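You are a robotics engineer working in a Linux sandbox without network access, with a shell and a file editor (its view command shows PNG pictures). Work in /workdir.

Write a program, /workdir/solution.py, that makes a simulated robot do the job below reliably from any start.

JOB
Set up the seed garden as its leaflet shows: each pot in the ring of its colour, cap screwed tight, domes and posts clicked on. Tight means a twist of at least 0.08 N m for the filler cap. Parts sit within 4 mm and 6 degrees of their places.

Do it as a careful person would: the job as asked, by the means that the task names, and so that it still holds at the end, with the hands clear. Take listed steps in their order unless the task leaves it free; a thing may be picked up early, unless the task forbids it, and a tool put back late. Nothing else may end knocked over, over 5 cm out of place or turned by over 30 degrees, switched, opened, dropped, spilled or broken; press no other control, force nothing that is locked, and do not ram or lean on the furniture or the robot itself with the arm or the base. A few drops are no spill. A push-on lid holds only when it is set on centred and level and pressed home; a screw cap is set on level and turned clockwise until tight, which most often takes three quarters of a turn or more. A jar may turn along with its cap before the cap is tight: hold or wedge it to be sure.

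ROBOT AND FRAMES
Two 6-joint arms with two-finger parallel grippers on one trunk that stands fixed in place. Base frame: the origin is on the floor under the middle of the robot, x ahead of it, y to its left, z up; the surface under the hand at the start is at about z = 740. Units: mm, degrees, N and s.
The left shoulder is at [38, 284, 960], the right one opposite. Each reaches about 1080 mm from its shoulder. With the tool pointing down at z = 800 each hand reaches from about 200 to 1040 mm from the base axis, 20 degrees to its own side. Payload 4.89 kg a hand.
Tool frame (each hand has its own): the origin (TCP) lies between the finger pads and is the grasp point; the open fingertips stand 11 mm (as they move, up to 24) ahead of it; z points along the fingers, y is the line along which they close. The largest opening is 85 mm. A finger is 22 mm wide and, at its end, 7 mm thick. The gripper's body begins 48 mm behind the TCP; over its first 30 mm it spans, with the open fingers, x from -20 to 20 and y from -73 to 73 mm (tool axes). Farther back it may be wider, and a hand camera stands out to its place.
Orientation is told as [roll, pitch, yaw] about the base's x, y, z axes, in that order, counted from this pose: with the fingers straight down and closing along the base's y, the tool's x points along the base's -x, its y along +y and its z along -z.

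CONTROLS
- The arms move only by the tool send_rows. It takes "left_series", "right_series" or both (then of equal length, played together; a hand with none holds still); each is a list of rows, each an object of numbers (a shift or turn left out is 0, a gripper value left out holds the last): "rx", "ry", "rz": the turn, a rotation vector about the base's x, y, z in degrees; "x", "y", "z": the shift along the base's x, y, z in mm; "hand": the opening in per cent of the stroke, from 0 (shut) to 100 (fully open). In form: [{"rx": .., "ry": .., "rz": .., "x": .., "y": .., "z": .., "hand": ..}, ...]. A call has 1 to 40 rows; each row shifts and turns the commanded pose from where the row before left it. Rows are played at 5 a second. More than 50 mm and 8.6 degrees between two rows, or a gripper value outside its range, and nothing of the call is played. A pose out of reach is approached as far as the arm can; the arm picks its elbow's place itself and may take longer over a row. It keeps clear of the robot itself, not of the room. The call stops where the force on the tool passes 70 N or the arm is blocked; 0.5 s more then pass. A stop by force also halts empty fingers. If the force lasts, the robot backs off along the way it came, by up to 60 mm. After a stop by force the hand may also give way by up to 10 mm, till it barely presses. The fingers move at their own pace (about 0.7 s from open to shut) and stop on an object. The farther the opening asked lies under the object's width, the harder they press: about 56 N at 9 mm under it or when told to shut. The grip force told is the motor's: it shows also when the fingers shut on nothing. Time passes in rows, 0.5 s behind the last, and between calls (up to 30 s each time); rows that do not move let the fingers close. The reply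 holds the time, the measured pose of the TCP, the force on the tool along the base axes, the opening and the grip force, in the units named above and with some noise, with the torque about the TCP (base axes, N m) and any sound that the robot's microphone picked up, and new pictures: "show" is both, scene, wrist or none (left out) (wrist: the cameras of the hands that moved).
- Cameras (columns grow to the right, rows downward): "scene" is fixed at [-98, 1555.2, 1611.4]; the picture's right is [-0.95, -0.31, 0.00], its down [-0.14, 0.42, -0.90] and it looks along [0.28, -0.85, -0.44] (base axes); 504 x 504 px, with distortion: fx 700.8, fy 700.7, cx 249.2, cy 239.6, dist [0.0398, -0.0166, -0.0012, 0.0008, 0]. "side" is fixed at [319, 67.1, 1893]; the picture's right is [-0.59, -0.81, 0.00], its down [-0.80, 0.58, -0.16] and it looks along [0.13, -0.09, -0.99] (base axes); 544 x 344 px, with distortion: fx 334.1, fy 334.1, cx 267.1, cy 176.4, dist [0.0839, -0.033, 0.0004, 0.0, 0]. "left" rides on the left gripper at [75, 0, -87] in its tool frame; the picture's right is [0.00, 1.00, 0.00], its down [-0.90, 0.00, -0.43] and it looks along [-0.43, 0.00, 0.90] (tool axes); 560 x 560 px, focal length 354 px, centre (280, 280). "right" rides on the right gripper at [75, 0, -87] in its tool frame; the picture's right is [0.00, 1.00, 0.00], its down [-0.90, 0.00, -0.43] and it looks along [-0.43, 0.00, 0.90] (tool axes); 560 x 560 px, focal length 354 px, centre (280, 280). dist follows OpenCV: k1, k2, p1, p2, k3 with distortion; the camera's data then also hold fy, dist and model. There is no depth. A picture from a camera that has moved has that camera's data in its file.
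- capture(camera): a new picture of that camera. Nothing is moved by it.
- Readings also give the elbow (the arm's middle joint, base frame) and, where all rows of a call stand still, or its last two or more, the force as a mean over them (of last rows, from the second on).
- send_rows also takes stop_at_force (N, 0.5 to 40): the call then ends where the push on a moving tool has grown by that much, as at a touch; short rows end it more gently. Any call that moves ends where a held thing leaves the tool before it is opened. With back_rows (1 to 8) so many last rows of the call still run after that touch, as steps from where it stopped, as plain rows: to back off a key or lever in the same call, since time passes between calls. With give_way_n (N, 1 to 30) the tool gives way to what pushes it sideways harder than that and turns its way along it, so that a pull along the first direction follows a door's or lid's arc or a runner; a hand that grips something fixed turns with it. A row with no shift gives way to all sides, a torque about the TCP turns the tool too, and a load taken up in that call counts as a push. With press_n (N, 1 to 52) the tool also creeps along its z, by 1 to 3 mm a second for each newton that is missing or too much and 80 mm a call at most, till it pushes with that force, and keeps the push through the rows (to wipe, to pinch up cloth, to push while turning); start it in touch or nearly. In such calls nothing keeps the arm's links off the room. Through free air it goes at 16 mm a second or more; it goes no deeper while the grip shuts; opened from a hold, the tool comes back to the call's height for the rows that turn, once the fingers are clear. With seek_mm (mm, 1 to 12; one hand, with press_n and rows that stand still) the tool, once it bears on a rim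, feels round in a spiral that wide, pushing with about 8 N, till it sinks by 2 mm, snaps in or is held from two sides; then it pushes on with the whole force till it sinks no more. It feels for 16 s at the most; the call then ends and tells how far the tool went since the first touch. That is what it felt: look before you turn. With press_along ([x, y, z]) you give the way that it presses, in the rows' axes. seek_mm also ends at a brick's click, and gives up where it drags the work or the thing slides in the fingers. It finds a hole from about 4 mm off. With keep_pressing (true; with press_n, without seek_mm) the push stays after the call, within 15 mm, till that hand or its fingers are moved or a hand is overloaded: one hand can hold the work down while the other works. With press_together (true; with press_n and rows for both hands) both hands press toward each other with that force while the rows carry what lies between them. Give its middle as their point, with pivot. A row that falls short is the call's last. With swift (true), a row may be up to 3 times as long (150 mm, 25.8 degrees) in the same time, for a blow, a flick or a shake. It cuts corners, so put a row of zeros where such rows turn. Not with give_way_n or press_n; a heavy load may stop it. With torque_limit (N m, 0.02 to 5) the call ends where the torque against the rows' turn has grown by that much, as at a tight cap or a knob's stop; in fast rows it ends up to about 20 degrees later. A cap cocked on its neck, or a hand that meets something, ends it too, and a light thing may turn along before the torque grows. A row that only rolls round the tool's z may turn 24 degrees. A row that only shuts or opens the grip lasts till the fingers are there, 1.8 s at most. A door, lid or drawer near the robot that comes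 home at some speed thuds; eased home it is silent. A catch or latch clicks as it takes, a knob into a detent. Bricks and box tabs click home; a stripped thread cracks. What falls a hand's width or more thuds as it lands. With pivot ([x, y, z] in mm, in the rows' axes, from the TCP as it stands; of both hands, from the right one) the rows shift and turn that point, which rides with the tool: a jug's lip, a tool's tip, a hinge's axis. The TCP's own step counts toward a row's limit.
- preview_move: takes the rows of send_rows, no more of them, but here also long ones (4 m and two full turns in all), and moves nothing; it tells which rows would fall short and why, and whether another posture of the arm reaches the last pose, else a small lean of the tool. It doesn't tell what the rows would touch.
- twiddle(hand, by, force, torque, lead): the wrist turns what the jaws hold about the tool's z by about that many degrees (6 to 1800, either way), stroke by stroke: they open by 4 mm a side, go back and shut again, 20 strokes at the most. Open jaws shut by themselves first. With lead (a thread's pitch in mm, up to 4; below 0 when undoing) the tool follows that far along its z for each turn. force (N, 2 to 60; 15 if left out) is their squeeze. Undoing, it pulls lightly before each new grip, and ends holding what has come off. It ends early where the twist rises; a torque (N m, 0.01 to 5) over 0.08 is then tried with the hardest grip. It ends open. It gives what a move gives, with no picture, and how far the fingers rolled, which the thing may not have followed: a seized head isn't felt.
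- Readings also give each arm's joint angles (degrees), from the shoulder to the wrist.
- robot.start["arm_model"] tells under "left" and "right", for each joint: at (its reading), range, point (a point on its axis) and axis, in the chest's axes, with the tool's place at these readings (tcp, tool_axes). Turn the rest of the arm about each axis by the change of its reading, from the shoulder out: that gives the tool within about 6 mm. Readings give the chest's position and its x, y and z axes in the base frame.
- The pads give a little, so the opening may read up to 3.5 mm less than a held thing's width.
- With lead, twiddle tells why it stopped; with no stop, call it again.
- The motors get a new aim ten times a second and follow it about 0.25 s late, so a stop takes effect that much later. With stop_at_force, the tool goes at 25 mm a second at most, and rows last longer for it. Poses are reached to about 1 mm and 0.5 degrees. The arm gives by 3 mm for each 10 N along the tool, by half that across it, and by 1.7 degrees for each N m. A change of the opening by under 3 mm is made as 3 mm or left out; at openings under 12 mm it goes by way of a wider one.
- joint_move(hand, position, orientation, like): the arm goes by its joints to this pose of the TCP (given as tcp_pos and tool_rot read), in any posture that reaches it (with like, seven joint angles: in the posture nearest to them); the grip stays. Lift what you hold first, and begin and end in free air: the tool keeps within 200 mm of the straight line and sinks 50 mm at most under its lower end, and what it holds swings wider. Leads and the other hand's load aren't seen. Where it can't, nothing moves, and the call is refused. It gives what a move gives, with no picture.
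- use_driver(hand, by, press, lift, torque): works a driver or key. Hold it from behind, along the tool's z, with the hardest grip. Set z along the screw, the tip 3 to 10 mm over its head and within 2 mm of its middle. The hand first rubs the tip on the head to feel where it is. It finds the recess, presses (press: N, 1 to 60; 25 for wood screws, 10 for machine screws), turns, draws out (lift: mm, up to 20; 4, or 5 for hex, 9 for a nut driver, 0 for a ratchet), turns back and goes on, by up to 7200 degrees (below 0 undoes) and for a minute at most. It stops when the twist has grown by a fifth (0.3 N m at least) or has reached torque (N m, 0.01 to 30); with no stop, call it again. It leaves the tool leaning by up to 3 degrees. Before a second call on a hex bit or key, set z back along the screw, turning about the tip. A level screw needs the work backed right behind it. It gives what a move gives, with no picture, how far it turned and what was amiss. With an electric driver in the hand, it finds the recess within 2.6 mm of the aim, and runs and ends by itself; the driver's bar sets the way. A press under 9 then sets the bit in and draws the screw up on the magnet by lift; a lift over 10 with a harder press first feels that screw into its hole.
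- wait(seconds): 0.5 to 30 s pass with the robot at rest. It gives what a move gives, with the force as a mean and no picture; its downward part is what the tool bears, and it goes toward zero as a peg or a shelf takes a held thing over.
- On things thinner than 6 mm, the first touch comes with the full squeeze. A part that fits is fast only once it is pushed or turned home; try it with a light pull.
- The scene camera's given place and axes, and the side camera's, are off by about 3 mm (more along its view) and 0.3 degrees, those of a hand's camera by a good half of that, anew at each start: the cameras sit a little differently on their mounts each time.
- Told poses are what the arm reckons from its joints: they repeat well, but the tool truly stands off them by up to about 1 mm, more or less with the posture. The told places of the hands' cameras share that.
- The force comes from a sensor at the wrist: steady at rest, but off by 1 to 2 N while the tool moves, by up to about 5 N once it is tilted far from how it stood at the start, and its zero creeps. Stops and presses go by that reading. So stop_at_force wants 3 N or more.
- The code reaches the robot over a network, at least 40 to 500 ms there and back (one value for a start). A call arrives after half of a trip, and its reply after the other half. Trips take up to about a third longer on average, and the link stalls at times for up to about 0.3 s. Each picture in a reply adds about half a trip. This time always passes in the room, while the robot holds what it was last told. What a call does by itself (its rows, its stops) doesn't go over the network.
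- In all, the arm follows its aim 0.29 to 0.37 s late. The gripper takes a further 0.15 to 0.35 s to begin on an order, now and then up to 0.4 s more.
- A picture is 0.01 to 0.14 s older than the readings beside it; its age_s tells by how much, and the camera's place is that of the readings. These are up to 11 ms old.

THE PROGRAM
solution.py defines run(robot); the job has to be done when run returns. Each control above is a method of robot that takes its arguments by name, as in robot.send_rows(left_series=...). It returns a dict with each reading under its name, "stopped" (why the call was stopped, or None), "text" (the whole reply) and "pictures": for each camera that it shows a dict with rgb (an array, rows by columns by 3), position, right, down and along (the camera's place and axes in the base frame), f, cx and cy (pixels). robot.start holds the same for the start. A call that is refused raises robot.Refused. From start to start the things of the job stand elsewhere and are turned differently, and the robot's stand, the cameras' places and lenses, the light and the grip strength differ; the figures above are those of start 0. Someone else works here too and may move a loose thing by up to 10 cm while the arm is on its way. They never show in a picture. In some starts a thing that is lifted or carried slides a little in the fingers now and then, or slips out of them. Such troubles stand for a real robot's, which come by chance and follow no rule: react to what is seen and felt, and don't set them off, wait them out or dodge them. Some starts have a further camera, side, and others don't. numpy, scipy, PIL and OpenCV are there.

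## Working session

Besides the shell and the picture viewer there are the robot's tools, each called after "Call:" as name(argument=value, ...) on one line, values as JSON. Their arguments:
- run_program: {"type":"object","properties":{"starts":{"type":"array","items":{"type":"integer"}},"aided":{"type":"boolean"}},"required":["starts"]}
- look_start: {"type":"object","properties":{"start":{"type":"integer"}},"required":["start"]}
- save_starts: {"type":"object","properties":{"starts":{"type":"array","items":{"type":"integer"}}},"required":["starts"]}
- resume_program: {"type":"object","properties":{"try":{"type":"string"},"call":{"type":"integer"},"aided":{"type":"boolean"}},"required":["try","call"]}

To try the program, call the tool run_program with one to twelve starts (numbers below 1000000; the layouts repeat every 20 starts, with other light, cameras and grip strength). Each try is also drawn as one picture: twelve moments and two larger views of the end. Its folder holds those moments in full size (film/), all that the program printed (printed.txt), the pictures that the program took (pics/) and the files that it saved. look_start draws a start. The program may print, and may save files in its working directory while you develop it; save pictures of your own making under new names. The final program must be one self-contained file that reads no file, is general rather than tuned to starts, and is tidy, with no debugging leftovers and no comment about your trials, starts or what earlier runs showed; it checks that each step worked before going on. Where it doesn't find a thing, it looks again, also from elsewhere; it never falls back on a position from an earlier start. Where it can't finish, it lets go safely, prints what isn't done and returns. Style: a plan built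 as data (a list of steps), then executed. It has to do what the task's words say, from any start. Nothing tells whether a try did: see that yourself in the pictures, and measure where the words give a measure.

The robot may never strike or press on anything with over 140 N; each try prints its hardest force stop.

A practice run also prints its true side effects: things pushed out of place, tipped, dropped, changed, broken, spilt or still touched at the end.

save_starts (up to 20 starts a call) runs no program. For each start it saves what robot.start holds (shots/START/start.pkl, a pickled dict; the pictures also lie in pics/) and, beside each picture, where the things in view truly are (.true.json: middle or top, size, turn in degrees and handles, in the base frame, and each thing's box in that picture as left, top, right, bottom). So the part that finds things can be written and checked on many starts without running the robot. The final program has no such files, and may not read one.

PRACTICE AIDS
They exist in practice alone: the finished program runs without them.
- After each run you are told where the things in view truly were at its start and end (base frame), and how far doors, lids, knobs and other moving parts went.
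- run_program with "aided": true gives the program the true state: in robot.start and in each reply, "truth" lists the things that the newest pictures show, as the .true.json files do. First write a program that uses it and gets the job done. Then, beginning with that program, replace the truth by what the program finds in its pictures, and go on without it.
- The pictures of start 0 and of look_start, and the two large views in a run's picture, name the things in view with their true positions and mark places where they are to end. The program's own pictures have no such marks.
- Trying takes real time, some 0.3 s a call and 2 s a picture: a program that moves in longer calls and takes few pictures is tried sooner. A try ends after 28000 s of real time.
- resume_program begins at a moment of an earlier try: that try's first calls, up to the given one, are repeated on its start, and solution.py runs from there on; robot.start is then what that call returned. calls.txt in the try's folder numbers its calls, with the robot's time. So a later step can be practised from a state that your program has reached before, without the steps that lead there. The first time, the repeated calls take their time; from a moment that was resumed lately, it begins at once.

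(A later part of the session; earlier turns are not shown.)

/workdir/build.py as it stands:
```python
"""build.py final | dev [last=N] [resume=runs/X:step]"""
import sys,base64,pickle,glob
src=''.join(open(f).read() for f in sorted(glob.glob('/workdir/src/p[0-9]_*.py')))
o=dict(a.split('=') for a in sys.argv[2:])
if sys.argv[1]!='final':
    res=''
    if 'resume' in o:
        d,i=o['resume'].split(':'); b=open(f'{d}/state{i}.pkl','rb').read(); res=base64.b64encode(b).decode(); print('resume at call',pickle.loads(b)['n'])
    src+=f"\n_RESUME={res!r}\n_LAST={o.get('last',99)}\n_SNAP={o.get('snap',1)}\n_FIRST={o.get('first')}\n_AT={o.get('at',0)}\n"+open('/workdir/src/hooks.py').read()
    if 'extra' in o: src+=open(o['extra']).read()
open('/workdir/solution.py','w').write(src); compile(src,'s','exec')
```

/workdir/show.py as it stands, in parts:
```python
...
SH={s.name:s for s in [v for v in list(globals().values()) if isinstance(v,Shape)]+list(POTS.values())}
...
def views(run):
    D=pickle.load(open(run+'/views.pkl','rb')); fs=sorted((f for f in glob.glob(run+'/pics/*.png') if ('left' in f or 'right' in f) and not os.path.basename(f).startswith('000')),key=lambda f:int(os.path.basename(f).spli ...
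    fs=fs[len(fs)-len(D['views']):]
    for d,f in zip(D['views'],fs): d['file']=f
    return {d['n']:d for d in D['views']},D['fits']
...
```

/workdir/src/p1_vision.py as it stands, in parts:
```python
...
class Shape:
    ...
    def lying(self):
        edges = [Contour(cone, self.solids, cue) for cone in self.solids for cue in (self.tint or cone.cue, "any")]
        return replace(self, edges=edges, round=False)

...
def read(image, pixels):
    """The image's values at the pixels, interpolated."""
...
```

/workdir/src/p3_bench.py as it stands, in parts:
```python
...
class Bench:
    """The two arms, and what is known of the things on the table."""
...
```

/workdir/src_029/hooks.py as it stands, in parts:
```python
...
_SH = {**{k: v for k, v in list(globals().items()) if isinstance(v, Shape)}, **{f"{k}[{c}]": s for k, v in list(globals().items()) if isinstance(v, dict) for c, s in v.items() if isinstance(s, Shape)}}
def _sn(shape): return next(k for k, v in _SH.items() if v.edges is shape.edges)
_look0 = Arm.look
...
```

```bash
cd /workdir && cat src/p3_bench.py
```

```text
# ---------------------------------------------------------------------------- the kit

@dataclass(eq=False)
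class Kind:
    """How parts of one shape are told and held."""
    shape: Shape
    sure: float                 # the least score at which a find is believed
    grip: tuple = (0, 0, 0)     # the TCP in the part's frame
    width: float = 0            # between the pads
    squeeze: float = 12         # how far under that width the jaws are driven
    twins: tuple = tuple(range(0, 360, 15))   # the turns that leave the part as it was
    peek: tuple = (190, 0, 0)   # to see past it: the camera's distance, its further yaw, and how far it looks aside
    held: Shape = None          # how it looks in the fingers and in its seat, where that differs
    seated: Shape = None
    racked: bool = False
    soft: bool = False
    ends: tuple = ()            # further grips, good only for dragging it


KIT = {
    "tank": Kind(TANK, 0.72, twins=(0,)),
    "deck": Kind(DECK, 0.65, (*HANDLE, 37), 12, twins=(0,), peek=(300, 90, 60)),
    "lamp bar": Kind(BAR, 0.8, (-34, 0, 24.5), 40, twins=(0, 180), peek=(190, 0, 65),
                     ends=tuple((x, 0, 24.5) for x in (130, -130, 160, -160))),
    "float": Kind(FLOAT, 0.55, (0, 0, 72), 10),
    "cap": Kind(CAP, 0.6, (0, 0, 26), 34),
    **{f"post {number}": Kind(POST, 0.52, (0, 0, 110), 15) for number in (1, 2)},
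    **{f"sponge {number}": Kind(SPONGE, 0.66, (0, 0, 73), 24.8, 4.5, held=HELD_SPONGE, racked=True, soft=True)
       for number in (1, 2, 3, 4)},
    **{f"dome {number}": Kind(DOME, 0.66, (0, 0, 26.5), 41.2, 4.5) for number in (1, 2, 3, 4)},
    **{f"{colour} pot": Kind(POTS[colour], 0.5, (0, 0, 66.5), 41.4, 5, held=BARE_POTS[colour], seated=SEATED_POT,
                             racked=True) for colour in RING_COLOURS}}


class Part(Thing):
    def __init__(self, name, kind, pose, fitted=False):
        super().__init__(kind.shape, pose)
        self.name, self.kind = name, kind
        self.fitted = fitted    # it belongs to the garden and goes where that goes
        self.lost = False       # it has left the fingers and not been seen since
        self.home = pose        # where it stood at first
        self.seat = None        # where it belongs, as last measured


# ---------------------------------------------------------------------------- the workbench

MAT_HEIGHT = 750
HOLDS = [(0, 20), *[(lean, 10) for lean in range(0, 61, 12)]]   # the hand's lean to the part, and the jaws' play


def holds(part, grip, lean):
    """The hand's poses for that grip and lean, if need be raised clear of what the part rests on."""
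    hand = np.concatenate([solid.points() for solid in gripper(part.kind.width)])
    for twin, angle in product(part.kind.twins, {lean, -lean}):
        tool = part.pose @ leaning(turn(z=twin) @ shift(*grip) @ DOWN, angle)
        rise = max(part.points[:, 2].min() + 1.5 - carry(tool, hand)[:, 2].min(), 0)
        if tilt_of(tool @ DOWN) < 52 and (not rise or rise < 12 and abs(tool[2, 1]) < 0.1):
            yield above(tool, rise)


class Bench:
    """The two arms, and what is known of the things on the table."""

    def __init__(self, robot):
        self.robot = robot
        self.arms = {side: Arm(robot, side) for side in ("left", "right")}
        self.working = None
        self.parts, self.racks, self.level = {}, [], MAT_HEIGHT

    def others(self, *parts):
        return [part for part in self.parts.values() if part not in parts] + self.racks

    @property
    def garden(self):
        """The part by which the place of all that is built together is best seen."""
        return self.parts["deck" if self.parts["deck"].fitted else "tank"]

    # ---- getting about

    def take_arm(self, place):
        """The arm on the side of that place, with the other one out of its way."""
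        border = self.parts["tank"].pose[1, 3] - 110 if self.parts else -200
        arm = self.arms["left" if place[1] > border else "right"]
        if arm is not self.working:
            self.park(self.arms["right" if arm.side == "left" else "left"])
            self.working = arm
        return arm

    def park(self, arm):
        self.travel(arm, moved_to(pointing(0), [400, 520 * arm.outward, self.level + 330]))

    def safe_height(self, arm, start, goal):
        """The TCP's height at which hand and load pass over all that stands near the way."""
        way = np.linspace(origin(start), origin(goal), 20)[:, :2]
        hang, reach = 25, 130
        if arm.load:
            offsets = np.concatenate([carry(pose @ arm.in_hand, arm.load.shape.points) - origin(pose)
                                      for pose in (start, goal)])
            hang, reach = max(hang, -offsets[:, 2].min()), max(reach, 40 + np.hypot(*offsets[:, :2].T).max())
        tops = [other.points[:, 2].max() for other in self.others(arm.load)
                if np.hypot(*(way - origin(other.pose)[:2]).T).min() < reach + other.shape.radius]
        if len(self.parts) < len(KIT):
            tops.append(self.level + POST.height)
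        return max(tops + [self.level + 60]) + hang + 18

    def travel(self, arm, goal, **options):
        """Up, across and down."""
        start = arm.aim
        height = max(self.safe_height(arm, start, goal), min(start[2, 3], goal[2, 3]))
        clear = at_height(goal, max(goal[2, 3], self.safe_height(arm, goal, goal)))
        arm.move(*[at_height(pose, height) for pose in (start, clear) if pose[2, 3] < height - 1], clear, **options)
        if clear[2, 3] > goal[2, 3]:
            arm.sink(goal)

    def look_at(self, arm, target, distance, yaw=0.0, pitch=0.0, aside=0.0):
        """A picture of the target: from farther off if things are in the way, at a slant if it is out of reach."""
        for lean in sorted(range(-40, 41, 5), key=abs):
            poses = (arm.viewpoint(target, farther, yaw, pitch, aside, lean) for farther in count(distance, 5))
            pose = next(pose for pose in poses if pose[2, 3] >= self.safe_height(arm, pose, pose))
            if arm.reaches(above(pose, 15)):
                self.travel(arm, pose)
                break
        return arm.look()

    def room(self, tool, opening, part):
        """The gap, as far as it matters, between the hand at that pose and all but the part."""
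        local = carry(inverse(tool), np.concatenate([other.points for other in self.others(part)]))
        local = local[(np.hypot(*local[:, :2].T) < 125) & (local[:, 2] < fingertips(opening) - 1)]
        return min(solid.gap(local).min(initial=14) for solid in gripper(opening))

    def roomiest(self, arm, tools, opening, part, yaw, least=-np.inf):
        """The pose with most room among those that the arm reaches, the nearer to yaw the better; or None."""
        rooms, yaws = np.array([self.room(tool, opening, part) for tool in tools]), np.array([*map(yaw_of, tools)])
        for index in np.argsort(0.01 * abs(yaws - yaw) + 100 * (abs(yaws) > YAW_LIMIT) - rooms):
            if rooms[index] >= least and arm.reaches(above(tools[index], 70), above(tools[index], -8)):
                return tools[index]
        return None

    # ---- finding

    def survey(self):
        """Finds the tank, and round about it the rest of the kit."""
        self.parts, self.racks = {}, []
        for x, y, pitch in [(520, 100, 8), (700, 100, -5), (520, -150, 8), (520, 350, 8), (350, 100, 8)]:
            target = np.array([x, y, self.level])
            if not self.parts:
                self.collect(["tank"], self.look_at(self.take_arm(target), target, 460, 0, pitch), target, 250)
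        if not self.parts:
            raise Mishap("the tank is nowhere to be seen")
        tank = self.parts["tank"]
        self.level = tank.pose[2, 3]
        for x, y in [(-55, 270), (-55, 0), (-55, -300), (-160, 300), (20, 330), (-55, 450), (-55, 150),
                     (-190, 0), (-55, -150), (-160, -300), (20, -300), (-55, -450)]:
            missing = [name for name in KIT if name not in self.parts]
            if missing:
                target = origin(tank.pose) + [x, y, 0]
                self.collect(missing, self.look_at(self.take_arm(target), target, 410, 0, 8), target, 170)
        if len(self.parts) < len(KIT):
            raise Mishap("nowhere to be seen: " + ", ".join(name for name in KIT if name not in self.parts))
        for number, peg in enumerate(PEGS, 1):
            name = f"lug {number}"
            self.parts[name] = Part(name, Kind(LUG, 0.4), tank.pose @ shift(*peg), fitted=True)
        for part in self.parts.values():
            if part.kind.racked:
                self.racks.append(Thing(RACK, moved_to(tank.pose, origin(part.pose))))

    def collect(self, names, view, centre, half):
        """Notes which of these parts the picture shows."""
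        finds = {}
        for name in names:
            kind = KIT[name]
            if kind.shape.name not in finds:
                finds[kind.shape.name] = self.candidates(kind, view, centre, half, self.others())
            if finds[kind.shape.name]:
                self.parts[name] = Part(name, kind, finds[kind.shape.name].pop(0).pose, fitted=name == "tank")

    def candidates(self, kind, view, centre, half, others):
        """The believable finds of a kind that stand clear of other things, the best first."""
        turns = (0,) if kind.shape.round else np.arange(0, 360 / len(kind.twins), 5)
        finds = []
        for found in search(kind.shape, view, centre, half, others, turns):
            if found.score >= kind.sure and stands_clear(kind.shape, found.pose, others + finds, 4):
                finds.append(found)
        return finds

    def calibrate(self, arm):
        """Learns how the camera sits on the hand, from the deck seen from several sides."""
        deck = self.parts["deck"]
        middle, others = carry(deck.pose, [0, -10, 10]), self.others(deck)
        views = [self.look_at(arm, middle, distance, yaw, pitch) for distance, yaw, pitch in
                 [(200, 90, 0), (320, 90, -18), (260, 0, 18), (300, -90, -20), (200, -90, 0)]]
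        before = replace(arm.rig)
        found = fit_rig(DECK, fit(DECK, deck.pose, views[-1:], LEVEL_SLACK, others, reaches=(10, 8, 6, 4)).pose,
                        views, others)
        if found.score < 0.7:
            arm.rig.mount, arm.rig.skew = before.mount, before.skew
            self.hunt(arm, deck, views[-1])
            raise Mishap("the pictures of the deck don't agree")
        if any(other.calibrated for other in self.arms.values()):
            arm.rig.lift = deck.pose[2, 3] - found.pose[2, 3]
        else:
            self.level = found.pose[2, 3]
            for thing in self.others():
                thing.pose = at_height(thing.pose, self.level)
        self.settle(deck, at_height(found.pose, deck.pose[2, 3]))
        arm.aim, arm.calibrated = arm.tool, True

    def settle(self, part, pose):
        """Notes the part's pose; with the garden goes all that is fitted to it."""
        if part is self.garden:
            change = pose @ inverse(part.pose)
            for other in self.parts.values():
                if other.fitted and other is not part:
                    other.pose = change @ other.pose
        part.pose, part.lost = pose, False

    def measure(self, part, views, pose, rise=0.0):
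        """The best fit of the part within a few millimetres of that pose; it or its ends may stand higher by rise."""
        others, slack = self.others(part), (3, 3, rise, *((0, 0, 0) if part.shape.round else (rise / 2, rise / 2, 2)))
        shifts = square(4, 1)
        likeliest = shifts[rough_scores(part.shape, pose, shifts, views[0], 1).argmax()]
        return max((fit(part.shape, guess, views, slack, others)
                    for guess in (pose, shift(*likeliest) @ pose)), key=lambda found: found.score)

    def follow(self, part, views, sure, rise=0.0):
        """Measures the part at its known place; tells whether it is there."""
        found = self.measure(part, views, part.pose, rise)
        there = min(rate(part.shape, found.pose, [view], self.others(part)) for view in views) >= sure
        if there:
            self.settle(part, found.pose)
        return there

    def hunt(self, arm, part, view=None):
        """Looks for a part that isn't where it was: in this picture, then from further places."""
        last, others = origin(part.pose), self.others(part)
        heights = [last[2]] if part.fitted else (self.level, self.level - 10)
        for offset in [None] * bool(view) + [(0, 0), (-110, 0), (0, 140), (0, -140), (70, 0)]:
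            if offset:
                view = self.look_at(arm, last + [*offset, 0], 340, 0, 5)
            finds = [replace(found, pose=at_height(found.pose, height)) for height in heights
                     for found in self.candidates(part.kind, view, np.r_[last[:2], height], 160, others)[:1]]
            if part.kind.shape.round and not any(found.score > 0.8 for found in finds):
                finds = self.tumbled(arm, part, view, np.r_[last[:2] + offset, self.level], finds) if offset else []
            if finds:
                part.shape = finds[0].shape
                self.settle(part, finds[0].pose)
                return
        raise Mishap(f"the {part.name} is nowhere to be seen")

    def tumbled(self, arm, part, view, centre, upright):
        """Weighs doubtful finds of an upright part against its leaning or lying, with a second look from the side."""
        shape, others = part.kind.shape, [other for other in self.others(part) if other.shape is not RACK]
        ways = [(shape.lying(), shape.resting_tilt, 0, 6)]
        if part.kind.racked:
            ways += [(shape.lying(), shape.resting_tilt, RACK.height - 4, 6), (shape, 20, 0, 20)]
        fallen = [found for look, tilt, height, step in ways
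                  for found in search(look, view, centre + [0, 0, height], 110, others, range(0, 360, step), tilt)[:3]]
        if not upright + fallen:
            return []
        best = max(upright + fallen, key=lambda found: found.score)
        views = [view, self.look_at(arm, carry(best.pose, [0, 0, shape.height / 2]), 280, 90, -25)]
        finds = [fit(found.shape, found.pose, views, LEVEL_SLACK if found in upright else FREE_SLACK, others,
                     reaches=(6, 5, 3, 2, 2)) for found in upright + fallen]
        finds = [found for found in finds if stands_clear(shape, found.pose, others, 2)
                 and min(rate(found.shape, found.pose, [seen], others) for seen in views) > 0.5]
        return sorted(finds, key=lambda found: 0.05 * (tilt_of(found.pose) > 1) - found.score)

    def check_neighbours(self, arm, part, view):
        """Makes sure that the loose parts round about still stand where they were seen."""
        for other in list(self.parts.values()):
            if other is part or other.fitted or other.lost or length(origin(other.pose) - origin(part.pose)) > 170:
                continue
            in_sight = len(visible_outline(other.shape, other.pose, view, self.others(other))[0])
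            whole = len(other.shape.outline(carry(inverse(other.pose), origin(view.pose)))[0])
            if in_sight > 0.7 * whole and self.measure(other, [view], other.pose).score < 0.55 * other.kind.sure:
                self.hunt(arm, other, view)
                raise Mishap(f"the {other.name} has been moved")

    # ---- handling

    def fetch(self, part):
        """Takes hold of the part wherever it is; gives the arm that has it."""
        arm = self.take_arm(origin(part.pose))
        if not arm.calibrated:
            self.calibrate(arm)
        if part.lost:
            part.pose = shift(*origin(part.pose)[:2], self.level)
            self.hunt(arm, part)
        self.take_hold(arm, part)
        return arm

    def choose_hold(self, arm, part):
        """The most upright hold for which there is room: the grip, the hand's pose in the part's frame, the opening."""
        kind = part.kind
        for least, grip, (lean, play) in product((4, 0), (kind.grip, *kind.ends), HOLDS):
            tool = self.roomiest(arm, list(holds(part, grip, lean)), kind.width + play, part, 0, least)
            if tool is not None:
                return grip, inverse(part.pose) @ tool, kind.width + play
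        raise Mishap(f"there is no room to take hold of the {part.name}")

    def take_hold(self, arm, part):
        """Looks at the part from afar and from near by, and closes the fingers on it."""
        (grip, hold, opening), views = self.choose_hold(arm, part), []

        def keep_track():
            views.append(arm.look())
            if not any(self.follow(part, views, 0.8 * part.kind.sure, rise) for rise in (0, 3)):
                self.hunt(arm, part, views[-1])
                raise Mishap(f"the {part.name} has been moved")
            return part.pose @ hold

        tool = part.pose @ hold
        far, near = max(self.safe_height(arm, tool, tool), tool[2, 3] + 120), part.points[:, 2].max() + 42
        self.travel(arm, at_height(tool, far), opening=opening)
        tool = keep_track()
        self.check_neighbours(arm, part, views[0])
        arm.move(at_height(tool, far))
        arm.sink(at_height(tool, near))
        tool = keep_track()
        arm.sink(at_height(tool, near - 6), tool)
        self.close_on(arm, part)
        if grip in part.kind.ends:
            arm.feel(above(arm.aim, 2), shift(*(origin(part.home) - origin(part.pose))[:2], 2) @ arm.aim,
                     force=12, pace=5)
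            self.release(arm)
            raise Mishap(f"the {part.name} had to be dragged clear first")

    def close_on(self, arm, part):
        kind, opening = part.kind, arm.opening
        arm.set_opening(kind.width - kind.squeeze)
        if not arm.grips(part):
            arm.set_opening(opening)
            raise Mishap(f"the fingers did not close on the {part.name}")
        if kind.shape.round:
            part.pose = part.pose @ turn(z=heading(inverse(part.pose) @ arm.tool @ turn(z=90)) - 90)
        flat = (arm.opening + 0.5) / kind.width if kind.soft else 1.0
        part.shape = replace(kind.held or kind.shape, flat=flat, tint=None)
        arm.load, arm.in_hand, arm.clicked = part, inverse(arm.tool) @ part.pose, False

    def fingertips_on(self, arm, part):
        """Sets the shut fingers on the middle of the part's top."""
        top = carry(part.pose, [0, 0, part.shape.height]) + [0, 0, fingertips(0)]
        tools = [moved_to(pointing(yaw), top) for yaw in [yaw_of(arm.tool), *range(-135, 136, 15)]]
        tool = self.roomiest(arm, tools, 0, part, yaw_of(arm.tool))
        if tool is None:
            raise Mishap(f"the {part.name} is out of reach")
        self.travel(arm, above(tool, 22), opening=0, within=1.5)
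        if arm.feel(above(tool, -6)) < 1:
            raise Mishap(f"the {part.name} cannot be felt")

    def measure_load(self, arm, view):
        """Measures how the load sits in the fingers, where it may have slid or swung."""
        part, tool = arm.load, arm.tool
        shifts = np.array([(x, 0, z) for x in (-1, 0, 1) for z in range(-4, 25)]) @ tool[:3, :3].T
        seeds = []
        for swing in range(-24, 25, 3):
            pose = tool @ shift(z=12) @ turn(y=swing) @ shift(z=-12) @ arm.in_hand
            scores = rough_scores(part.shape, pose, shifts, view, 1)
            seeds.append((scores.max() + (swing == 0), shift(*shifts[scores.argmax()]) @ pose))
        slack = (0.8, 0.8, 3, 0.3, 1, 0 if part.shape.round else 0.5)
        finds = [fit(part.shape, pose, [view], slack, frame=tool @ shift(z=12))
                 for pose in [part.pose] + [pose for _, pose in sorted(seeds, key=lambda seed: -seed[0])[:3]]]
        found = max(finds, key=lambda thing: thing.score - 0.08 * (thing is not finds[0])
                    - min(0.03 * length(turn_between(part.pose, thing.pose)), 0.2))
        if found.score > (0.3 if found is finds[0] else 0.45):
            arm.in_hand, part.pose = inverse(tool) @ found.pose, found.pose

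    def release(self, arm):
        """Opens the fingers and lifts them clear of the part."""
        part, arm.load = arm.load, None
        part.lost = True
        arm.set_opening(part.kind.width + 10)
        arm.move(at_height(arm.aim, part.points[:, 2].max() + 36), pace=20)

    def clear_away(self):
        """Stands what is still in the fingers back where it was taken from, and parks the arms."""
        for arm in self.arms.values():
            if arm.load:
                home = arm.load.home @ inverse(arm.in_hand)
                self.travel(arm, above(home, 30))
                arm.feel(above(home, -3))
                self.release(arm)
            self.park(arm)
```

```bash
cd /workdir && cat src/p4_job.py
```

```text
# ---------------------------------------------------------------------------- finishing a joint
# Each of these begins with the part resting in its seat, in the fingers or not,
# and tells whether it was heard or felt to be home.

CAP_TWIST = 0.115   # N m, safely over the 0.08 asked for
SWING = 82          # the wrist screws from this yaw to its opposite


def let_go(bench, arm, part):
    if arm.load:
        bench.release(arm)
    return False


def press_till_click(arm):
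    """Pushes ever harder till a click is heard; no fit withstands the last of these forces."""
    for force in (15, 27, 39, 50):
        if not arm.clicked:
            arm.press(force)


def push_home(bench, arm, part):
    """Pushes the part home in the grip; should it slide there, the palm takes over."""
    if not arm.load:
        bench.take_hold(arm, part)
    press_till_click(arm)
    bench.release(arm)
    return arm.clicked


def tap_home(bench, arm, part):
    """Presses a thin part home from above with the shut fingers."""
    let_go(bench, arm, part)
    bench.fingertips_on(arm, part)
    press_till_click(arm)
    proud = arm.tool[2, 3] - fingertips(0) - part.shape.height - part.seat[2, 3]
    arm.move(above(arm.tool, 20), pace=20, opening=part.kind.width + 10)
    if not arm.clicked and proud > 2:
        bench.take_hold(arm, part)
        raise Mishap(f"the {part.name} sat askew")
    return arm.clicked


def screw_tight(bench, arm, part):
    """Turns the cap clockwise, stroke by stroke till the twist rises, then in small steps till it is tight.

    The hand bears down all the while, so that deck and tank can neither turn along nor tip."""
    if not arm.load:
        bench.take_hold(arm, part)
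    axis, turned = shift(*origin(part.pose)), 0.0

    def at_yaw(yaw):
        return axis @ turn(z=yaw - yaw_of(arm.aim)) @ inverse(axis) @ arm.aim

    for _ in range(8):
        first, untwisted = yaw_of(arm.aim), arm.twist()
        yaws = np.arange(first, -SWING, -4)[1:41]
        stiff = len(yaws) and arm.press(10, *map(at_yaw, yaws), torque_limit=0.085)
        turned += first - yaw_of(arm.aim)
        for _ in range(14 if stiff else 0):
            arm.press(12, arm.aim, at_yaw(yaw_of(arm.aim) - 1.5), keep_pressing=True)
            if arm.twist() - untwisted > CAP_TWIST:
                bench.release(arm)
                return turned > 180   # a cocked cap binds sooner
        again = moved_to(pointing(SWING), [*origin(axis)[:2], part.pose[2, 3] + part.kind.grip[2]])
        bench.release(arm)
        arm.move(at_height(again, arm.aim[2, 3]), within=1)
        arm.sink(again)
        bench.close_on(arm, part)
    bench.release(arm)
    raise Mishap(f"the {part.name} did not come tight")


# ---------------------------------------------------------------------------- the plan

@dataclass(eq=False)
class Step:
    part: str
    onto: tuple         # the one or two parts that take it
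    seat: tuple         # its origin in their frame
    depth: float        # how far it goes in
    finish: callable = let_go
    proud: float = 6    # how far over its seat it may come to rest before it is finished
    drop: float = 0     # the last of the way, where the fingers cannot follow


POT_ORDER = list(enumerate(("orange", "yellow", "purple", "green"), 1))
LAY_DECK = Step("deck", ("tank",), (0, 0, 68.2), 34, proud=3)
PLAN = [
    Step("float", ("tank",), (*SLEEVE, 22.3), 12),
    LAY_DECK,
    Step("cap", ("deck",), (*NECK, 11.8), 10, screw_tight),
    replace(LAY_DECK),   # only a check, unless the twist has levered the deck out
    *[Step(f"{colour} pot", ("deck",), (*RINGS[colour], -30.5), 41) for _, colour in POT_ORDER],
    *[Step(f"sponge {number}", (f"{colour} pot",), (0, 0, 3), 57, proud=18, drop=9) for number, colour in POT_ORDER],
    *[Step(f"dome {number}", (f"{colour} pot",), (0, 0, 53.5), 15, tap_home, proud=4.5)
      for number, colour in POT_ORDER],
    *[Step(f"post {number}", (f"lug {number}",), (0, 0, 29.5), 14, push_home) for number in (1, 2)],
    Step("lamp bar", ("post 1", "post 2"), (0, 0, 140), 16)]


def seat_of(bench, step):
    first, last = (bench.parts[step.onto[index]].pose for index in (0, -1))
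    if len(step.onto) == 2:
        way = origin(first) - origin(last)
        first = shift(*origin(last) + way / 2) @ turn(z=np.degrees(np.arctan2(way[1], way[0])))
    return first @ shift(*step.seat)


def placing(bench, arm, step):
    """The hand's pose at which its load is in the seat."""
    part = arm.load
    part.seat = seat_of(bench, step)
    tools = [part.seat @ turn(z=twin) @ inverse(arm.in_hand) for twin in part.kind.twins]
    tool = bench.roomiest(arm, tools, part.kind.width + 10, part, yaw_of(arm.tool))
    if tool is None:
        raise Mishap(f"the place of the {part.name} is out of reach")
    return tool


def bring(bench, arm, step):
    """Measures seat and load, and holds the one just over the other."""
    (distance, more_yaw, aside), garden = arm.load.kind.peek, bench.garden
    yaw = yaw_of(placing(bench, arm, step)) + more_yaw
    for base in (bench.parts[name] for name in step.onto):
        target = carry(base.pose, [*step.seat[:2], base.shape.height])
        view = bench.look_at(arm, target, distance, yaw, aside=aside)
        garden_seen = bench.follow(garden, [view], 0.5)
        if not (base is not garden and bench.follow(base, [view], 0.4) or garden_seen):
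            bench.hunt(arm, garden, view)
            raise Mishap(f"the {base.name} is not where it was")
    bench.measure_load(arm, view)
    bench.travel(arm, above(placing(bench, arm, step), step.depth + 22))
    bench.measure_load(arm, arm.look())


def lower(bench, arm, step):
    """Lowers the load into its seat by feel.

    Where it sticks, the hand yields to it under a light push, and else tries again a little to the side."""
    seated = placing(bench, arm, step)
    bottom = seated[2, 3] + (step.drop or -8)

    def is_in(doubt=0.0):
        return arm.clicked or arm.tool[2, 3] - seated[2, 3] < step.proud - doubt

    for attempt in range(12):
        goal = shift(*carry(turn(z=137.5 * attempt), [0.9 * np.sqrt(attempt), 0, 0])) @ seated
        arm.move(above(goal, step.depth + 4), pace=20, within=0.8)
        gap = arm.feel(at_height(goal, bottom))
        if not is_in(doubt=1.2):
            arm.press(10, give_way_n=2)
            gap = arm.feel(above(arm.tool, 1), at_height(arm.tool, bottom))
        if is_in() and (step.drop or gap > 1):
            return
        fell_through = is_in()
        arm.move(at_height(arm.tool, seated[2, 3] + step.depth + 4), pace=10)
        if fell_through:
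            break
    raise Mishap(f"the {step.part} did not find its seat")


def sits(bench, arm, step, proud=4.0):
    """Measures the part from near by and from above; tells whether it sits in its seat, or so far proud of it."""
    part, near = bench.parts[step.part], arm.look()
    part.shape = part.kind.seated or part.kind.shape
    top = carry(seat_of(bench, step), [0, 0, part.shape.height])
    part.pose = moved_to(part.pose, origin(seat_of(bench, step)))
    far = bench.look_at(arm, top, 190 if part.shape.round else 330, yaw_of(arm.tool))
    if bench.parts["deck"].fitted:
        bench.follow(bench.garden, [far], 0.5)
    part.seat = seat = seat_of(bench, step)
    if len(part.kind.twins) == 2 and length(turn_between(seat, part.pose)) > 90:
        seat = seat @ turn(z=180)
    found = bench.measure(part, [far, near], seat, rise=3)
    miss, askew = origin(found.pose) - origin(seat), turn_between(seat, found.pose)
    part.pose, part.fitted, part.lost = found.pose, False, found.score < 0.8 * part.kind.sure
    if part.lost or length(miss[:2]) > 4 or not -6 < miss[2] < proud or length(askew[:2]) > 1.5 or abs(askew[2]) > 3:
        return False
    part.pose = at_height(bench.measure(part, [far], seat).pose, seat[2, 3])
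    return True


def carry_out(bench, step):
    part, arm = bench.parts[step.part], bench.working
    at_seat = not arm.load and length((origin(part.pose) - origin(seat_of(bench, step)))[:2]) < 40
    if not (at_seat and sits(bench, arm, step, min(step.proud, 6))):
        if not arm.load:
            arm = bench.fetch(part)
        bring(bench, arm, step)
        lower(bench, arm, step)
        if tilt_of(arm.tool @ DOWN) > 6:
            bench.release(arm)
    if step.finish(bench, arm, part):
        part.pose = part.seat
    elif not sits(bench, arm, step):
        if not part.lost:
            bench.take_hold(arm, part)
        raise Mishap(f"the {part.name} does not sit in its place")
    part.shape, part.fitted, part.lost = part.kind.seated or part.kind.shape, True, False


def persist(bench, action, *arguments):
    """Takes the action up afresh after each mishap; tells whether it came off."""
    for _ in range(8):
        try:
            action(bench, *arguments)
            return True
        except (Mishap, bench.robot.Refused) as mishap:
            print(f"Taking it up again: {mishap}")
    return False


def run(robot):
    bench, steps = Bench(robot), list(PLAN)
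    if persist(bench, Bench.survey):
        while steps and persist(bench, carry_out, steps[0]):
            steps.pop(0)
    persist(bench, Bench.clear_away)
    print("Not done: " + ", ".join(step.part for step in steps) if steps else "The seed garden is set up.")
```

```bash
cd /workdir && cat ed.py lg.sh x_drop.py t5.py show.py; ls runs | tail -12; ls runs/029_start14 | head -40
```

```text
def sub(f,a,b,n=1):
    f='/workdir/src/'+[x for x in __import__('os').listdir('/workdir/src') if x.startswith(f)][0]
    s=open(f).read(); assert s.count(a)>=1,(f,a); open(f,'w').write(s.replace(a,b) if n==0 else s.replace(a,b,n))
#!/bin/bash
# lg.sh run [from-step [to-step]] : condensed log (no plain moves)
d=$(python3 -c "import glob,sys;r='$1'.split('_');print(glob.glob('runs/%03d_start%s'%(int(r[0]),r[1] if len(r)>1 else '*'))[0])")
awk -v a=${2:--1} -v b=${3:-99} 'BEGIN{s=-1} /^== step/{s=$3} s>=a&&s<=b' $d/log.txt | grep -v ' look \| wait ' | grep -Ev '^  #[0-9]+ t[0-9]+ . [0-9]+  -> .* g[-0-9.]+ $' | sed "s/'stop_at_force'/saf/; s/stopped in row/row/; s/ (\(left\|right\) hand)//; s/the \(left\|right\) tool went since the first touch/went/" | cut -c1-${W:-260}

def carry_out(bench, step):
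    _S["step"] = 0
    for name, h, lean_ in [("float", 50, 3), ("cap", 70, 4), ("post 1", 50, 2), ("orange pot", 45, 4), ("yellow pot", 75, 6), ("green pot", 90, 12), ("sponge 1", 40, 3), ("sponge 2", 60, 5), ("sponge 3", 80, 8), ("dome 1", 80, 8)]:
        part = bench.parts[name]
        try:
            arm = bench.fetch(part)
            arm.move(leaning(above(arm.aim, h), lean_))
            arm.load = None; part.lost = True
            arm.set_opening(part.kind.width + 25)
            arm.move(above(arm.aim, 60))
            last = origin(part.home)
            _log("DROPPED", name, h, lean_)
            for off, yaw in (((0, 0), 0), ((0, 0), 80)):
                bench.look_at(arm, last + [*off, 0], 340, yaw, 5)
            _log("   truth", _tr(part, pose=part.home))
            part.pose = part.home
        except Mishap: pass
    bench.robot.wait(seconds=0.5); _pk.dump(dict(_dump(bench), step=0), open("state0.pkl", "wb"))
    raise _Stop
from show import *
from multiprocessing import Pool
CASES=[('30_14',45,48,'float',FLOAT),('30_14',79,82,'post 1',POST),('30_14',82,79,'post 1',POST),('30_14',154,157,'green pot',BARE_POTS['green']),
 ('30_14',188,191,'sponge 2',SPONGE),('30_14',205,208,'sponge 3',SPONGE),('30_14',128,131,'orange pot',BARE_POTS['orange']),('29_14',292,313,'green pot',BARE_POTS['green'])]
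def one(c):
    r,a,b,name,shape=c; V,F=views(runof(r)); v,w=mk(V[a]),mk(V[b]); t0=time.time()
    me=[P for n,P,nm in V[a]['parts'] if nm==name][0]
    oth=[t for t,(n,P,nm) in zip(v.parts,V[a]['parts']) if nm!=name]; solid=[t for t in oth if t.shape is not RACK]
    finds=[];txt=name; L=shape.lying()
    for sh,tilt,z,da in [(L,shape.resting_tilt,0,6),(L,shape.resting_tilt,20,6)]+[(shape,20,0,20)]*('pot' in name or 'spo' in name):
        f=search(sh,v,np.r_[origin(me)[:2],750.5+z],160,solid,np.arange(0,360,da),tilt)
        f=[t for t in f if all(o.gap(carry(t.pose,np.linspace([0,0,0],[0,0,sh.height],9))).min()>2 for o in solid)]; finds+=f
        txt+=f' | {tilt}/{z}: '+' '.join(f'{t.score:.2f}@{tilt_of(t.pose):.0f}' for t in f[:3])
    best=max(finds,key=lambda t:t.score); ray=unit(origin(v.pose)-origin(best.pose)); shape=best.shape
    two=max((fit(shape,shift(*d*ray)@best.pose,[v,w],FREE_SLACK,solid,reaches=(6,5,3,2,2)) for d in range(-24,25,12)),key=lambda t:t.score)
    mid=carry(two.pose,[0,0,shape.height/2])
    txt+=f' || two {two.score:.2f} {[round(rate(shape,two.pose,[x],oth),2) for x in (v,w)]} mid {mid.round(0)} tilt {tilt_of(two.pose):.0f} low {two.points[:,2].min():.0f} {time.time()-t0:.0f}s'
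    return txt,[overlay(x,[two],oth,300,True,label=f'{x.n} {name}') for x in (v,w)]
if __name__=='__main__':
    R=Pool(4).map(one,CASES[:6]); print('\n'.join(r[0] for r in R)); sheet(sum((r[1] for r in R[:6]),[]),'t1.png',4)
"""show.py RUN out size ncols n[c|r|p]...   c=crop to fits, r=raw, p=all parts, z=zoom raw round fits"""
from dev import *
from PIL import Image
SH={s.name:s for s in [v for v in list(globals().values()) if isinstance(v,Shape)]+list(POTS.values())}
SH.update({**{k: v for k, v in list(globals().items()) if isinstance(v, Shape)}, **{f'{k}[{c}]': s for k, v in list(globals().items()) if isinstance(v, dict) and k!='SH' for c, s in v.items() if isinstance(s, Shape)}})
def views(run):
    D=pickle.load(open(run+'/views.pkl','rb')); fs=sorted((f for f in glob.glob(run+'/pics/*.png') if ('left' in f or 'right' in f) and not os.path.basename(f).startswith('000')),key=lambda f:int(os.path.basename(f).split('_')[0]))
    fs=fs[len(fs)-len(D['views']):]
    for d,f in zip(D['views'],fs): d['file']=f
    return {d['n']:d for d in D['views']},D['fits']
N=shift(75.08,0,-87.1); N[:3,:3]=Rotation.from_matrix(np.array([[0,1,0],[-.9026,0,-.4305],[-.4305,0,.9026]]).T).as_matrix()
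def mk(d,rig=None):
    p=dict(f=d['f'],cx=d['mid'][0]+.5,cy=d['mid'][1]+.5,rgb=np.array(Image.open(d['file']).convert('RGB')))
    if 'rig' in d: rig=Rig(**(rig or d['rig']))
    else: rig=Rig(inverse(d['tool'])@d['told']@(d['mount'] if rig is None else rig),white=d['white'])
    v=View(p,rig,d['tool'],d['w']); v.p=p; v.n=d['n']; v.parts=[Thing(SH[n],P) for n,P,_ in d['parts']]; v.d=d; return v
def runof(r): return r if '/' in r else glob.glob(f'runs/{int(r.split("_")[0]):03d}_start{r.split("_")[1] if "_" in r else "*"}')[0]
if __name__=='__main__':
    run,out,size,nc=runof(sys.argv[1]),sys.argv[2],int(sys.argv[3]),int(sys.argv[4]); V,F=views(run); ims=[]
    for a in sys.argv[5:]:
        n=int(a.rstrip('crpz')); fs=[f for f in F if n in f[0]]; v=mk(V[n],fs[-1][4] if fs else None)
        th=[Thing(SH[f[1]],f[2],f[3]) for f in fs]
        oth=[p for p in v.parts if all(p.shape.solids is not t.shape.solids or length(origin(p.pose)-origin(t.pose))>25 for t in th)]
        if 'p' in a: oth=v.parts; th=[t for t in oth if t.shape.edges]
        ims.append(overlay(v,[] if 'r' in a else th,oth,size,'c' in a or 'z' in a,label=f'{n} '+' '.join(f'{t.shape.name[:6]} {t.score:.2f}' for t in th[:3]),dots='z' not in a))
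    sheet(ims,out,nc)
026_start11
027_start10
028_start14
029_start10
029_start11
029_start14
029_start15
029_start16
029_start17
029_start18
029_start19
030_start14
calls.txt
film
film.png
log.txt
pics
printed.txt
solution.py
state0.pkl
state1.pkl
state2.pkl
state3.pkl
state4.pkl
state5.pkl
state6.pkl
state7.pkl
views.pkl
```

```bash
cd /workdir && python3 - <<'E'
s=open('src/hooks.py').read()
s=s.replace('''def _sn(shape): return next(k for k, v in _SH.items() if v.edges is shape.edges)''','''_SH.update({"L:" + k: v.lying() for k, v in list(_SH.items()) if v.round and all(isinstance(c, Cone) for c in v.solids)})
def _sn(shape):
    if shape.edges and isinstance(shape.edges[0], Contour): return next(k for k, v in _SH.items() if k.startswith("L:") and v.name == shape.name)
    return next(k for k, v in _SH.items() if v.edges is shape.edges)''')
open('src/hooks.py','w').write(s)
s=open('show.py').read()
s=s.replace("def views(run):","SH.update({'L:'+k: v.lying() for k, v in list(SH.items()) if v.round and all(isinstance(c, Cone) for c in v.solids)})\ndef views(run):")
open('show.py','w').write(s)
E
cat dev.py | head -30; time python3 t5.py; W=200 ./lg.sh 29_14 7 7 | head -50
```

```text
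import pickle,glob,sys,time,os
os.environ['OMP_NUM_THREADS']='1';os.environ['OPENBLAS_NUM_THREADS']='1'
exec(open('/workdir/src/p1_vision.py').read())
DOWN=np.diag([-1.,1,-1,1])
def toolpose(p,r):
    T=shift(*p); T[:3,:3]=Rotation.from_euler('xyz',r,degrees=True).as_matrix(); return T@DOWN
def load(f,lens=None):
    p=pickle.load(open(f,'rb'))
    if lens is None:
        lens=Lens(p['white'] if 'white' in p else white_of(p['rgb']))
        if 'mount' in p: lens.mount=p['mount']
    v=View(p,lens,p['tool'] if 'tool' in p else toolpose(p['tcp'],p['rot']),p.get('w',85.3)); v.p=p; return v
def overlay(v,things,others=(),size=560,crop=None,pad=25,label='',dots=True):
    pts=[];cols=[]
    for t in things:
        P,T,O,cu=visible_outline(t.shape,t.pose,v,[o for o in others if o is not t])
        if len(P)==0: continue
        px,n=v.project_edges(P,T,O); off,q=v.find_edges(px,n,cu,2.5); pts.append(px); cols.append(q*np.exp(-(off/1.3)**4))
    pts=np.concatenate(pts) if pts else np.zeros((0,2)); cols=np.concatenate(cols) if cols else []
    m=np.array([279.5,279.5]);k=size/560
    if crop and len(pts): m=(pts.min(0)+pts.max(0))/2; k=size/((pts.max(0)-pts.min(0)).max()+2*pad)
    M=np.array([[-k,0,size/2+k*m[0]],[0,-k,size/2+k*m[1]]]); src=v.p['rgb'][:,:,::-1].copy()
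    e=cv2.morphologyEx(v.free,cv2.MORPH_GRADIENT,np.ones((2,2)))>0; src[e]=(255,255,0)
    im=cv2.warpAffine(src,M,(size,size),flags=cv2.INTER_CUBIC)
    for q,c in zip(pts@M[:,:2].T+M[:,2],cols if dots else []): cv2.circle(im,tuple(np.round(q*16).astype(int)),16,(0,255,0) if c>0.5 else (255,0,255),-1,cv2.LINE_AA,4)
    cv2.putText(im,label,(4,16),0,0.5,(0,255,255),1,cv2.LINE_AA)
    return im
def sheet(ims,out,nc=3):
    ims=list(ims)
    while len(ims)%nc: ims.append(np.zeros_like(ims[0]))
float | 97/0: 0.95@102 0.57@96 0.51@97 | 97/20: 0.73@97 0.58@94 0.51@97 || two 0.90 [0.91, 0.89] mid [565. 200. 755.] tilt 101 low 743 48s
post 1 | 90/0: 0.85@91 0.42@90 0.39@90 | 90/20: 0.40@92 0.28@90 0.27@91 || two 0.62 [0.81, 0.48] mid [334. 287. 732.] tilt 91 low 722 47s
post 1 | 90/0: 0.50@92 0.42@90 0.29@92 | 90/20: 0.41@91 0.39@92 0.39@88 || two 0.62 [0.48, 0.81] mid [334. 287. 732.] tilt 92 low 722 48s
green pot | 78/0: 0.59@79 0.46@79 0.43@77 | 78/20: 0.66@76 0.34@78 0.34@77 | 20/0: 0.28@19 0.27@20 0.25@21 || two 0.67 [0.71, 0.59] mid [ 534. -213.  782.] tilt 75 low 762 27s
sponge 2 | 86/0: 0.81@86 0.71@85 0.38@88 | 86/20: 0.61@86 0.57@85 0.43@86 | 20/0: 0.00@18 0.00@16 0.00@19 || two 0.80 [0.82, 0.78] mid [ 457. -320.  761.] tilt 86 low 750 20s
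sponge 3 | 86/0: 0.76@83 0.59@84 0.57@85 | 86/20: 0.67@89 0.44@90 0.33@86 | 20/0: 0.00@20 0.00@18 0.00@16 || two 0.74 [0.71, 0.84] mid [ 601. -243.  761.] tilt 86 low 750 8s
== step 7 green pot -> deck  (call 278, real 1000s)
  #280 t523 r 12 [61.4] -> [515.2 -205.5 936.8] [-0.2 0.1 30.3] F[-0.3 -0.2 -0.2] T[-0.020 -0.020 0.010] w61.2 g0.0 
     follow green pot [281] 0.75 [513.4 -206.5 750.7] h-0.0 l0.0 d[-1.6 -0.6 0.0]  TRUE[-0 -0 -0] tilt0
  #283 t530 r 19 {saf: 6} -> [513.9 -206.4 852.3] [0.3 -0.1 29.9] F[0.3 0.1 0.3] T[0.010 0.060 0.040] w61.2 g0.1 
     follow green pot [281, 284] 0.72 [513.6 -206.8 750.7] h-0.0 l0.0 d[0.2 -0.2 0.0]  TRUE[-1 -0 -0] tilt0
  #285 t534 r 10 {saf: 6} -> [513.7 -206.7 818.0] [0.3 -0.1 29.9] F[0.1 0.5 0.3] T[-0.070 0.010 0.020] w61.2 g0.1 
  #286 t536 r 3 [36.4] -> [513.7 -206.6 818.1] [0.3 -0.1 29.9] F[-0.0 0.6 0.2] T[-0.080 -0.030 0.020] w40.4 g22.8 
  #289 t539 r 22  -> [513.4 -206.6 956.8] [0.0 0.0 29.9] F[0.3 0.0 0.0] T[0.030 0.050 -0.010] w36.4 g0.1 row 5: the held thing left the tool; the commanded pose is now the measured one
  MISHAP the green pot slipped out of the fingers
== step 7 green pot -> deck  (call 289, real 1034s)
     search green pot #292 z751 0.9s 0.52 [500 -207 751]; 0.00 [576 -206 751]
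  #294 t544 r 4 [61.4] -> [499.7 -207.2 937.2] [0.2 -0.2 -15.2] F[0.2 0.1 -0.3] T[0.010 0.050 0.040] w61.2 g0.0 
     follow green pot [295] 0.42 [502.9 -207.2 750.7] h0.0 l0.0 d[3.4 0.0 0.0]  TRUE[5 1 2] tilt18
  #297 t552 r 19 {saf: 6} -> [503.0 -207.1 852.6] [-0.2 0.0 -15.2] F[0.2 0.1 0.4] T[-0.010 0.030 0.030] w61.2 g0.0 
     follow green pot [295, 298] 0.00 [503.5 -207.5 750.7] h0.0 l0.0 d[0.7 -0.3 0.0]  TRUE[4 2 2] tilt18
     follow green pot [295, 298] 0.00 [503.2 -207.4 751.3] h0.0 l0.0 d[0.3 -0.2 0.6]  TRUE[5 1 1] tilt18
     search green pot #298 z751 0.7s 0.00 [504 -208 751]; 0.00 [506 -134 751]
     search green pot #298 z741 0.8s 0.00 [508 -210 741]; 0.00 [561 -203 741]
     search green pot #301 z751 0.9s 0.53 [499 -207 751]; 0.00 [442 -207 751]
  MISHAP the green pot has been moved
== step 7 green pot -> deck  (call 301, real 1061s)
  #303 t560 r 4 [61.4] -> [499.3 -207.3 937.0] [0.0 0.2 15.0] F[0.1 0.0 -0.4] T[0.030 0.010 0.020] w61.2 g0.1 
     follow green pot [304] 0.45 [502.9 -206.5 750.7] h-0.0 l0.0 d[3.5 0.7 0.0]  TRUE[5 0 2] tilt18
  #306 t567 r 19 {saf: 6} -> [503.1 -206.4 852.8] [0.0 0.2 15.0] F[-0.3 0.3 0.1] T[-0.050 -0.040 0.040] w61.2 g0.0 
     follow green pot [304, 307] 0.00 [503.4 -206.5 750.7] h-0.0 l0.0 d[0.4 -0.0 0.0]  TRUE[5 1 2] tilt18
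     follow green pot [304, 307] 0.00 [502.8 -206.7 752.4] h-0.0 l0.0 d[-0.2 -0.2 1.6]  TRUE[5 1 -0] tilt18
     search green pot #307 z751 0.7s 0.00 [504 -207 751]; 0.00 [552 -208 751]
     search green pot #307 z741 0.7s 0.00 [509 -204 741]; 0.00 [561 -208 741]
     search green pot #310 z751 0.9s 0.48 [499 -207 751]; 0.00 [441 -208 751]
     search green pot #310 z741 0.9s 0.40 [500 -207 741]; 0.00 [440 -207 741]
     search green pot #313 z751 1.0s 0.56 [503 -207 751]; 0.00 [561 -206 751]
  MISHAP the green pot has been moved
== step 7 green pot -> deck  (call 313, real 1093s)
  #315 t580 r 6 [61.4] -> [503.6 -206.7 937.5] [0.0 -0.2 -29.9] F[0.7 -0.1 -0.0] T[0.010 0.020 0.020] w61.2 g0.0 
     follow green pot [316] 0.39 [503.6 -207.0 750.7] h-0.0 l0.0 d[0.3 -0.3 0.0]  TRUE[4 1 2] tilt18
     follow green pot [316] 0.38 [503.3 -206.8 751.7] h-0.0 l0.0 d[-0.1 -0.1 1.0]  TRUE[5 1 1] tilt18
     search green pot #316 z751 0.8s 0.35 [500 -207 751]; 0.00 [566 -199 751]
     search green pot #316 z741 0.8s 0.38 [506 -210 741]; 0.00 [520 -235 741]
     search green pot #319 z751 0.9s 0.51 [499 -207 751]; 0.00 [442 -208 751]
  MISHAP the green pot has been moved
== step 7 green pot -> deck  (call 319, real 1106s)
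  #321 t588 r 4 [61.4] -> [499.1 -207.2 937.8] [-0.2 -0.1 -15.0] F[0.4 0.1 -0.4] T[-0.030 0.060 0.030] w61.2 g0.0 
     follow green pot [322] 0.42 [503.0 -207.0 750.7] h0.0 l0.0 d[3.8 0.4 0.0]  TRUE[5 1 2] tilt18
  #324 t595 r 19 {saf: 6} -> [502.9 -207.2 852.5] [0.5 0.2 -15.0] F[0.4 0.0 0.7] T[0.020 0.060 0.000] w61.2 g0.0 
     follow green pot [322, 325] 0.00 [503.3 -207.4 750.7] h0.0 l0.0 d[0.2 -0.4 0.0]  TRUE[5 1 2] tilt18
     follow green pot [322, 325] 0.00 [502.7 -206.9 752.1] h0.0 l0.0 d[-0.3 0.1 1.3]  TRUE[5 1 0] tilt18
     search green pot #325 z751 1.1s 0.09 [510 -229 751]; 0.00 [503 -208 751]
     search green pot #325 z741 0.7s 0.00 [507 -210 741]; 0.00 [561 -201 741]
     search green pot #328 z751 0.9s 0.47 [500 -207 751]; 0.00 [442 -207 751]
     search green pot #328 z741 0.9s 0.41 [501 -207 741]; 0.00 [441 -207 741]
real	0m55.713s
user	1m42.994s
sys	0m0.242s
```

```bash
cd /workdir && cat > x_lost.py <<'E'

_sv1 = Bench.survey
def _sv2(self, *a):
    _sv1(self, *a); self.parts["green pot"].lost = True
Bench.survey = _sv2
E
python3 build.py dev resume=runs/029_start14:7 at=289 last=7 extra=x_lost.py; sed -n 286,292p runs/029_start14/calls.txt | cut -c1-200
```

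```text
resume at call 278
286 536.5 s send_rows
287 536.7 s preview_move
288 536.9 s preview_move
289 538.7 s send_rows
290 538.9 s preview_move
291 540.9 s send_rows
292 541.1 s capture
```

Call:
resume_program(try="029_start14", call=289, aided=true)

```text
start 14: the program ran to its end; ended at 1341 s after 244 calls; force stops 0; side effects: none; picture: runs/031_start14/film.png
truly, at the start (base frame, mm): garden tank middle [533.0, 29.0, 787.0], turned -89.0 degrees; level float middle [585.0, 257.0, 790.0], turned -89.0 degrees; grow deck middle [469.0, 373.0, 765.0], turned 1.0 degrees; green net pot middle [513.0, -207.0, 780.0], turned -89.0 degrees; seed sponge middle [362.0, -278.0, 783.0], turned -89.0 degrees; purple net pot middle [361.0, -208.0, 780.0], turned -89.0 degrees; seed sponge middle [438.0, -277.0, 783.0], turned -89.0 degrees; yellow net pot middle [589.0, -206.0, 780.0], turned -89.0 degrees; seed sponge middle [514.0, -277.0, 783.0], turned -89.0 degrees; orange net pot middle [437.0, -207.0, 780.0], turned -89.0 degrees; seed sponge middle [590.0, -276.0, 783.0], turned -89.0 degrees; lamp bar middle [383.0, 27.0, 757.0], turned -89.0 degrees; filler cap middle [365.0, 255.0, 758.0], turned -89.0 degrees; sprouting dome middle [363.0, -348.0, 765.0], turned -89.0 degrees; sprouting dome middle [439.0, -347.0, 765.0], turned -89.0 degrees; sprouting dome middle [515.0, -347.0, 765.0], turned -89.0 degrees
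truly, at the end (base frame, mm): garden tank middle [533.0, 28.0, 787.0], turned -89.0 degrees; level float middle [567.0, 95.0, 812.0], turned -134.0 degrees; grow deck middle [533.0, 27.0, 833.0], turned -90.0 degrees; green net pot middle [556.0, -431.0, 757.0], turned 126.0 degrees; seed sponge middle [362.0, -278.0, 783.0], turned -89.0 degrees; purple net pot middle [513.0, 61.0, 817.0], turned -103.0 degrees; seed sponge middle [438.0, -277.0, 783.0], turned -89.0 degrees; yellow net pot middle [514.0, -5.0, 817.0], turned -105.0 degrees; seed sponge middle [514.0, -277.0, 783.0], turned -89.0 degrees; orange net pot middle [513.0, -71.0, 817.0], turned -82.0 degrees; seed sponge middle [590.0, -276.0, 783.0], turned -89.0 degrees; lamp bar middle [383.0, 27.0, 757.0], turned -89.0 degrees; filler cap middle [568.0, -38.0, 837.0], turned 48.0 degrees; sprouting dome middle [363.0, -348.0, 765.0], turned -89.0 degrees; sprouting dome middle [439.0, -347.0, 765.0], turned -89.0 degrees; sprouting dome middle [515.0, -347.0, 765.0], turned -89.0 degrees
Taking it up again: the green pot is nowhere to be seen
Taking it up again: the green pot is nowhere to be seen
Taking it up again: the green pot is nowhere to be seen
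Taking it up again: the green pot is nowhere to be seen
Taking it up again: the green pot is nowhere to be seen
Taking it up again: the green pot is nowhere to be seen
Taking it up again: the green pot is nowhere to be seen
Taking it up again: the green pot is nowhere to be seen
Not done: green pot, sponge 1, sponge 2, sponge 3, sponge 4, dome 1, dome 2, dome 3, dome 4, post 1, post 2, lamp bar
```

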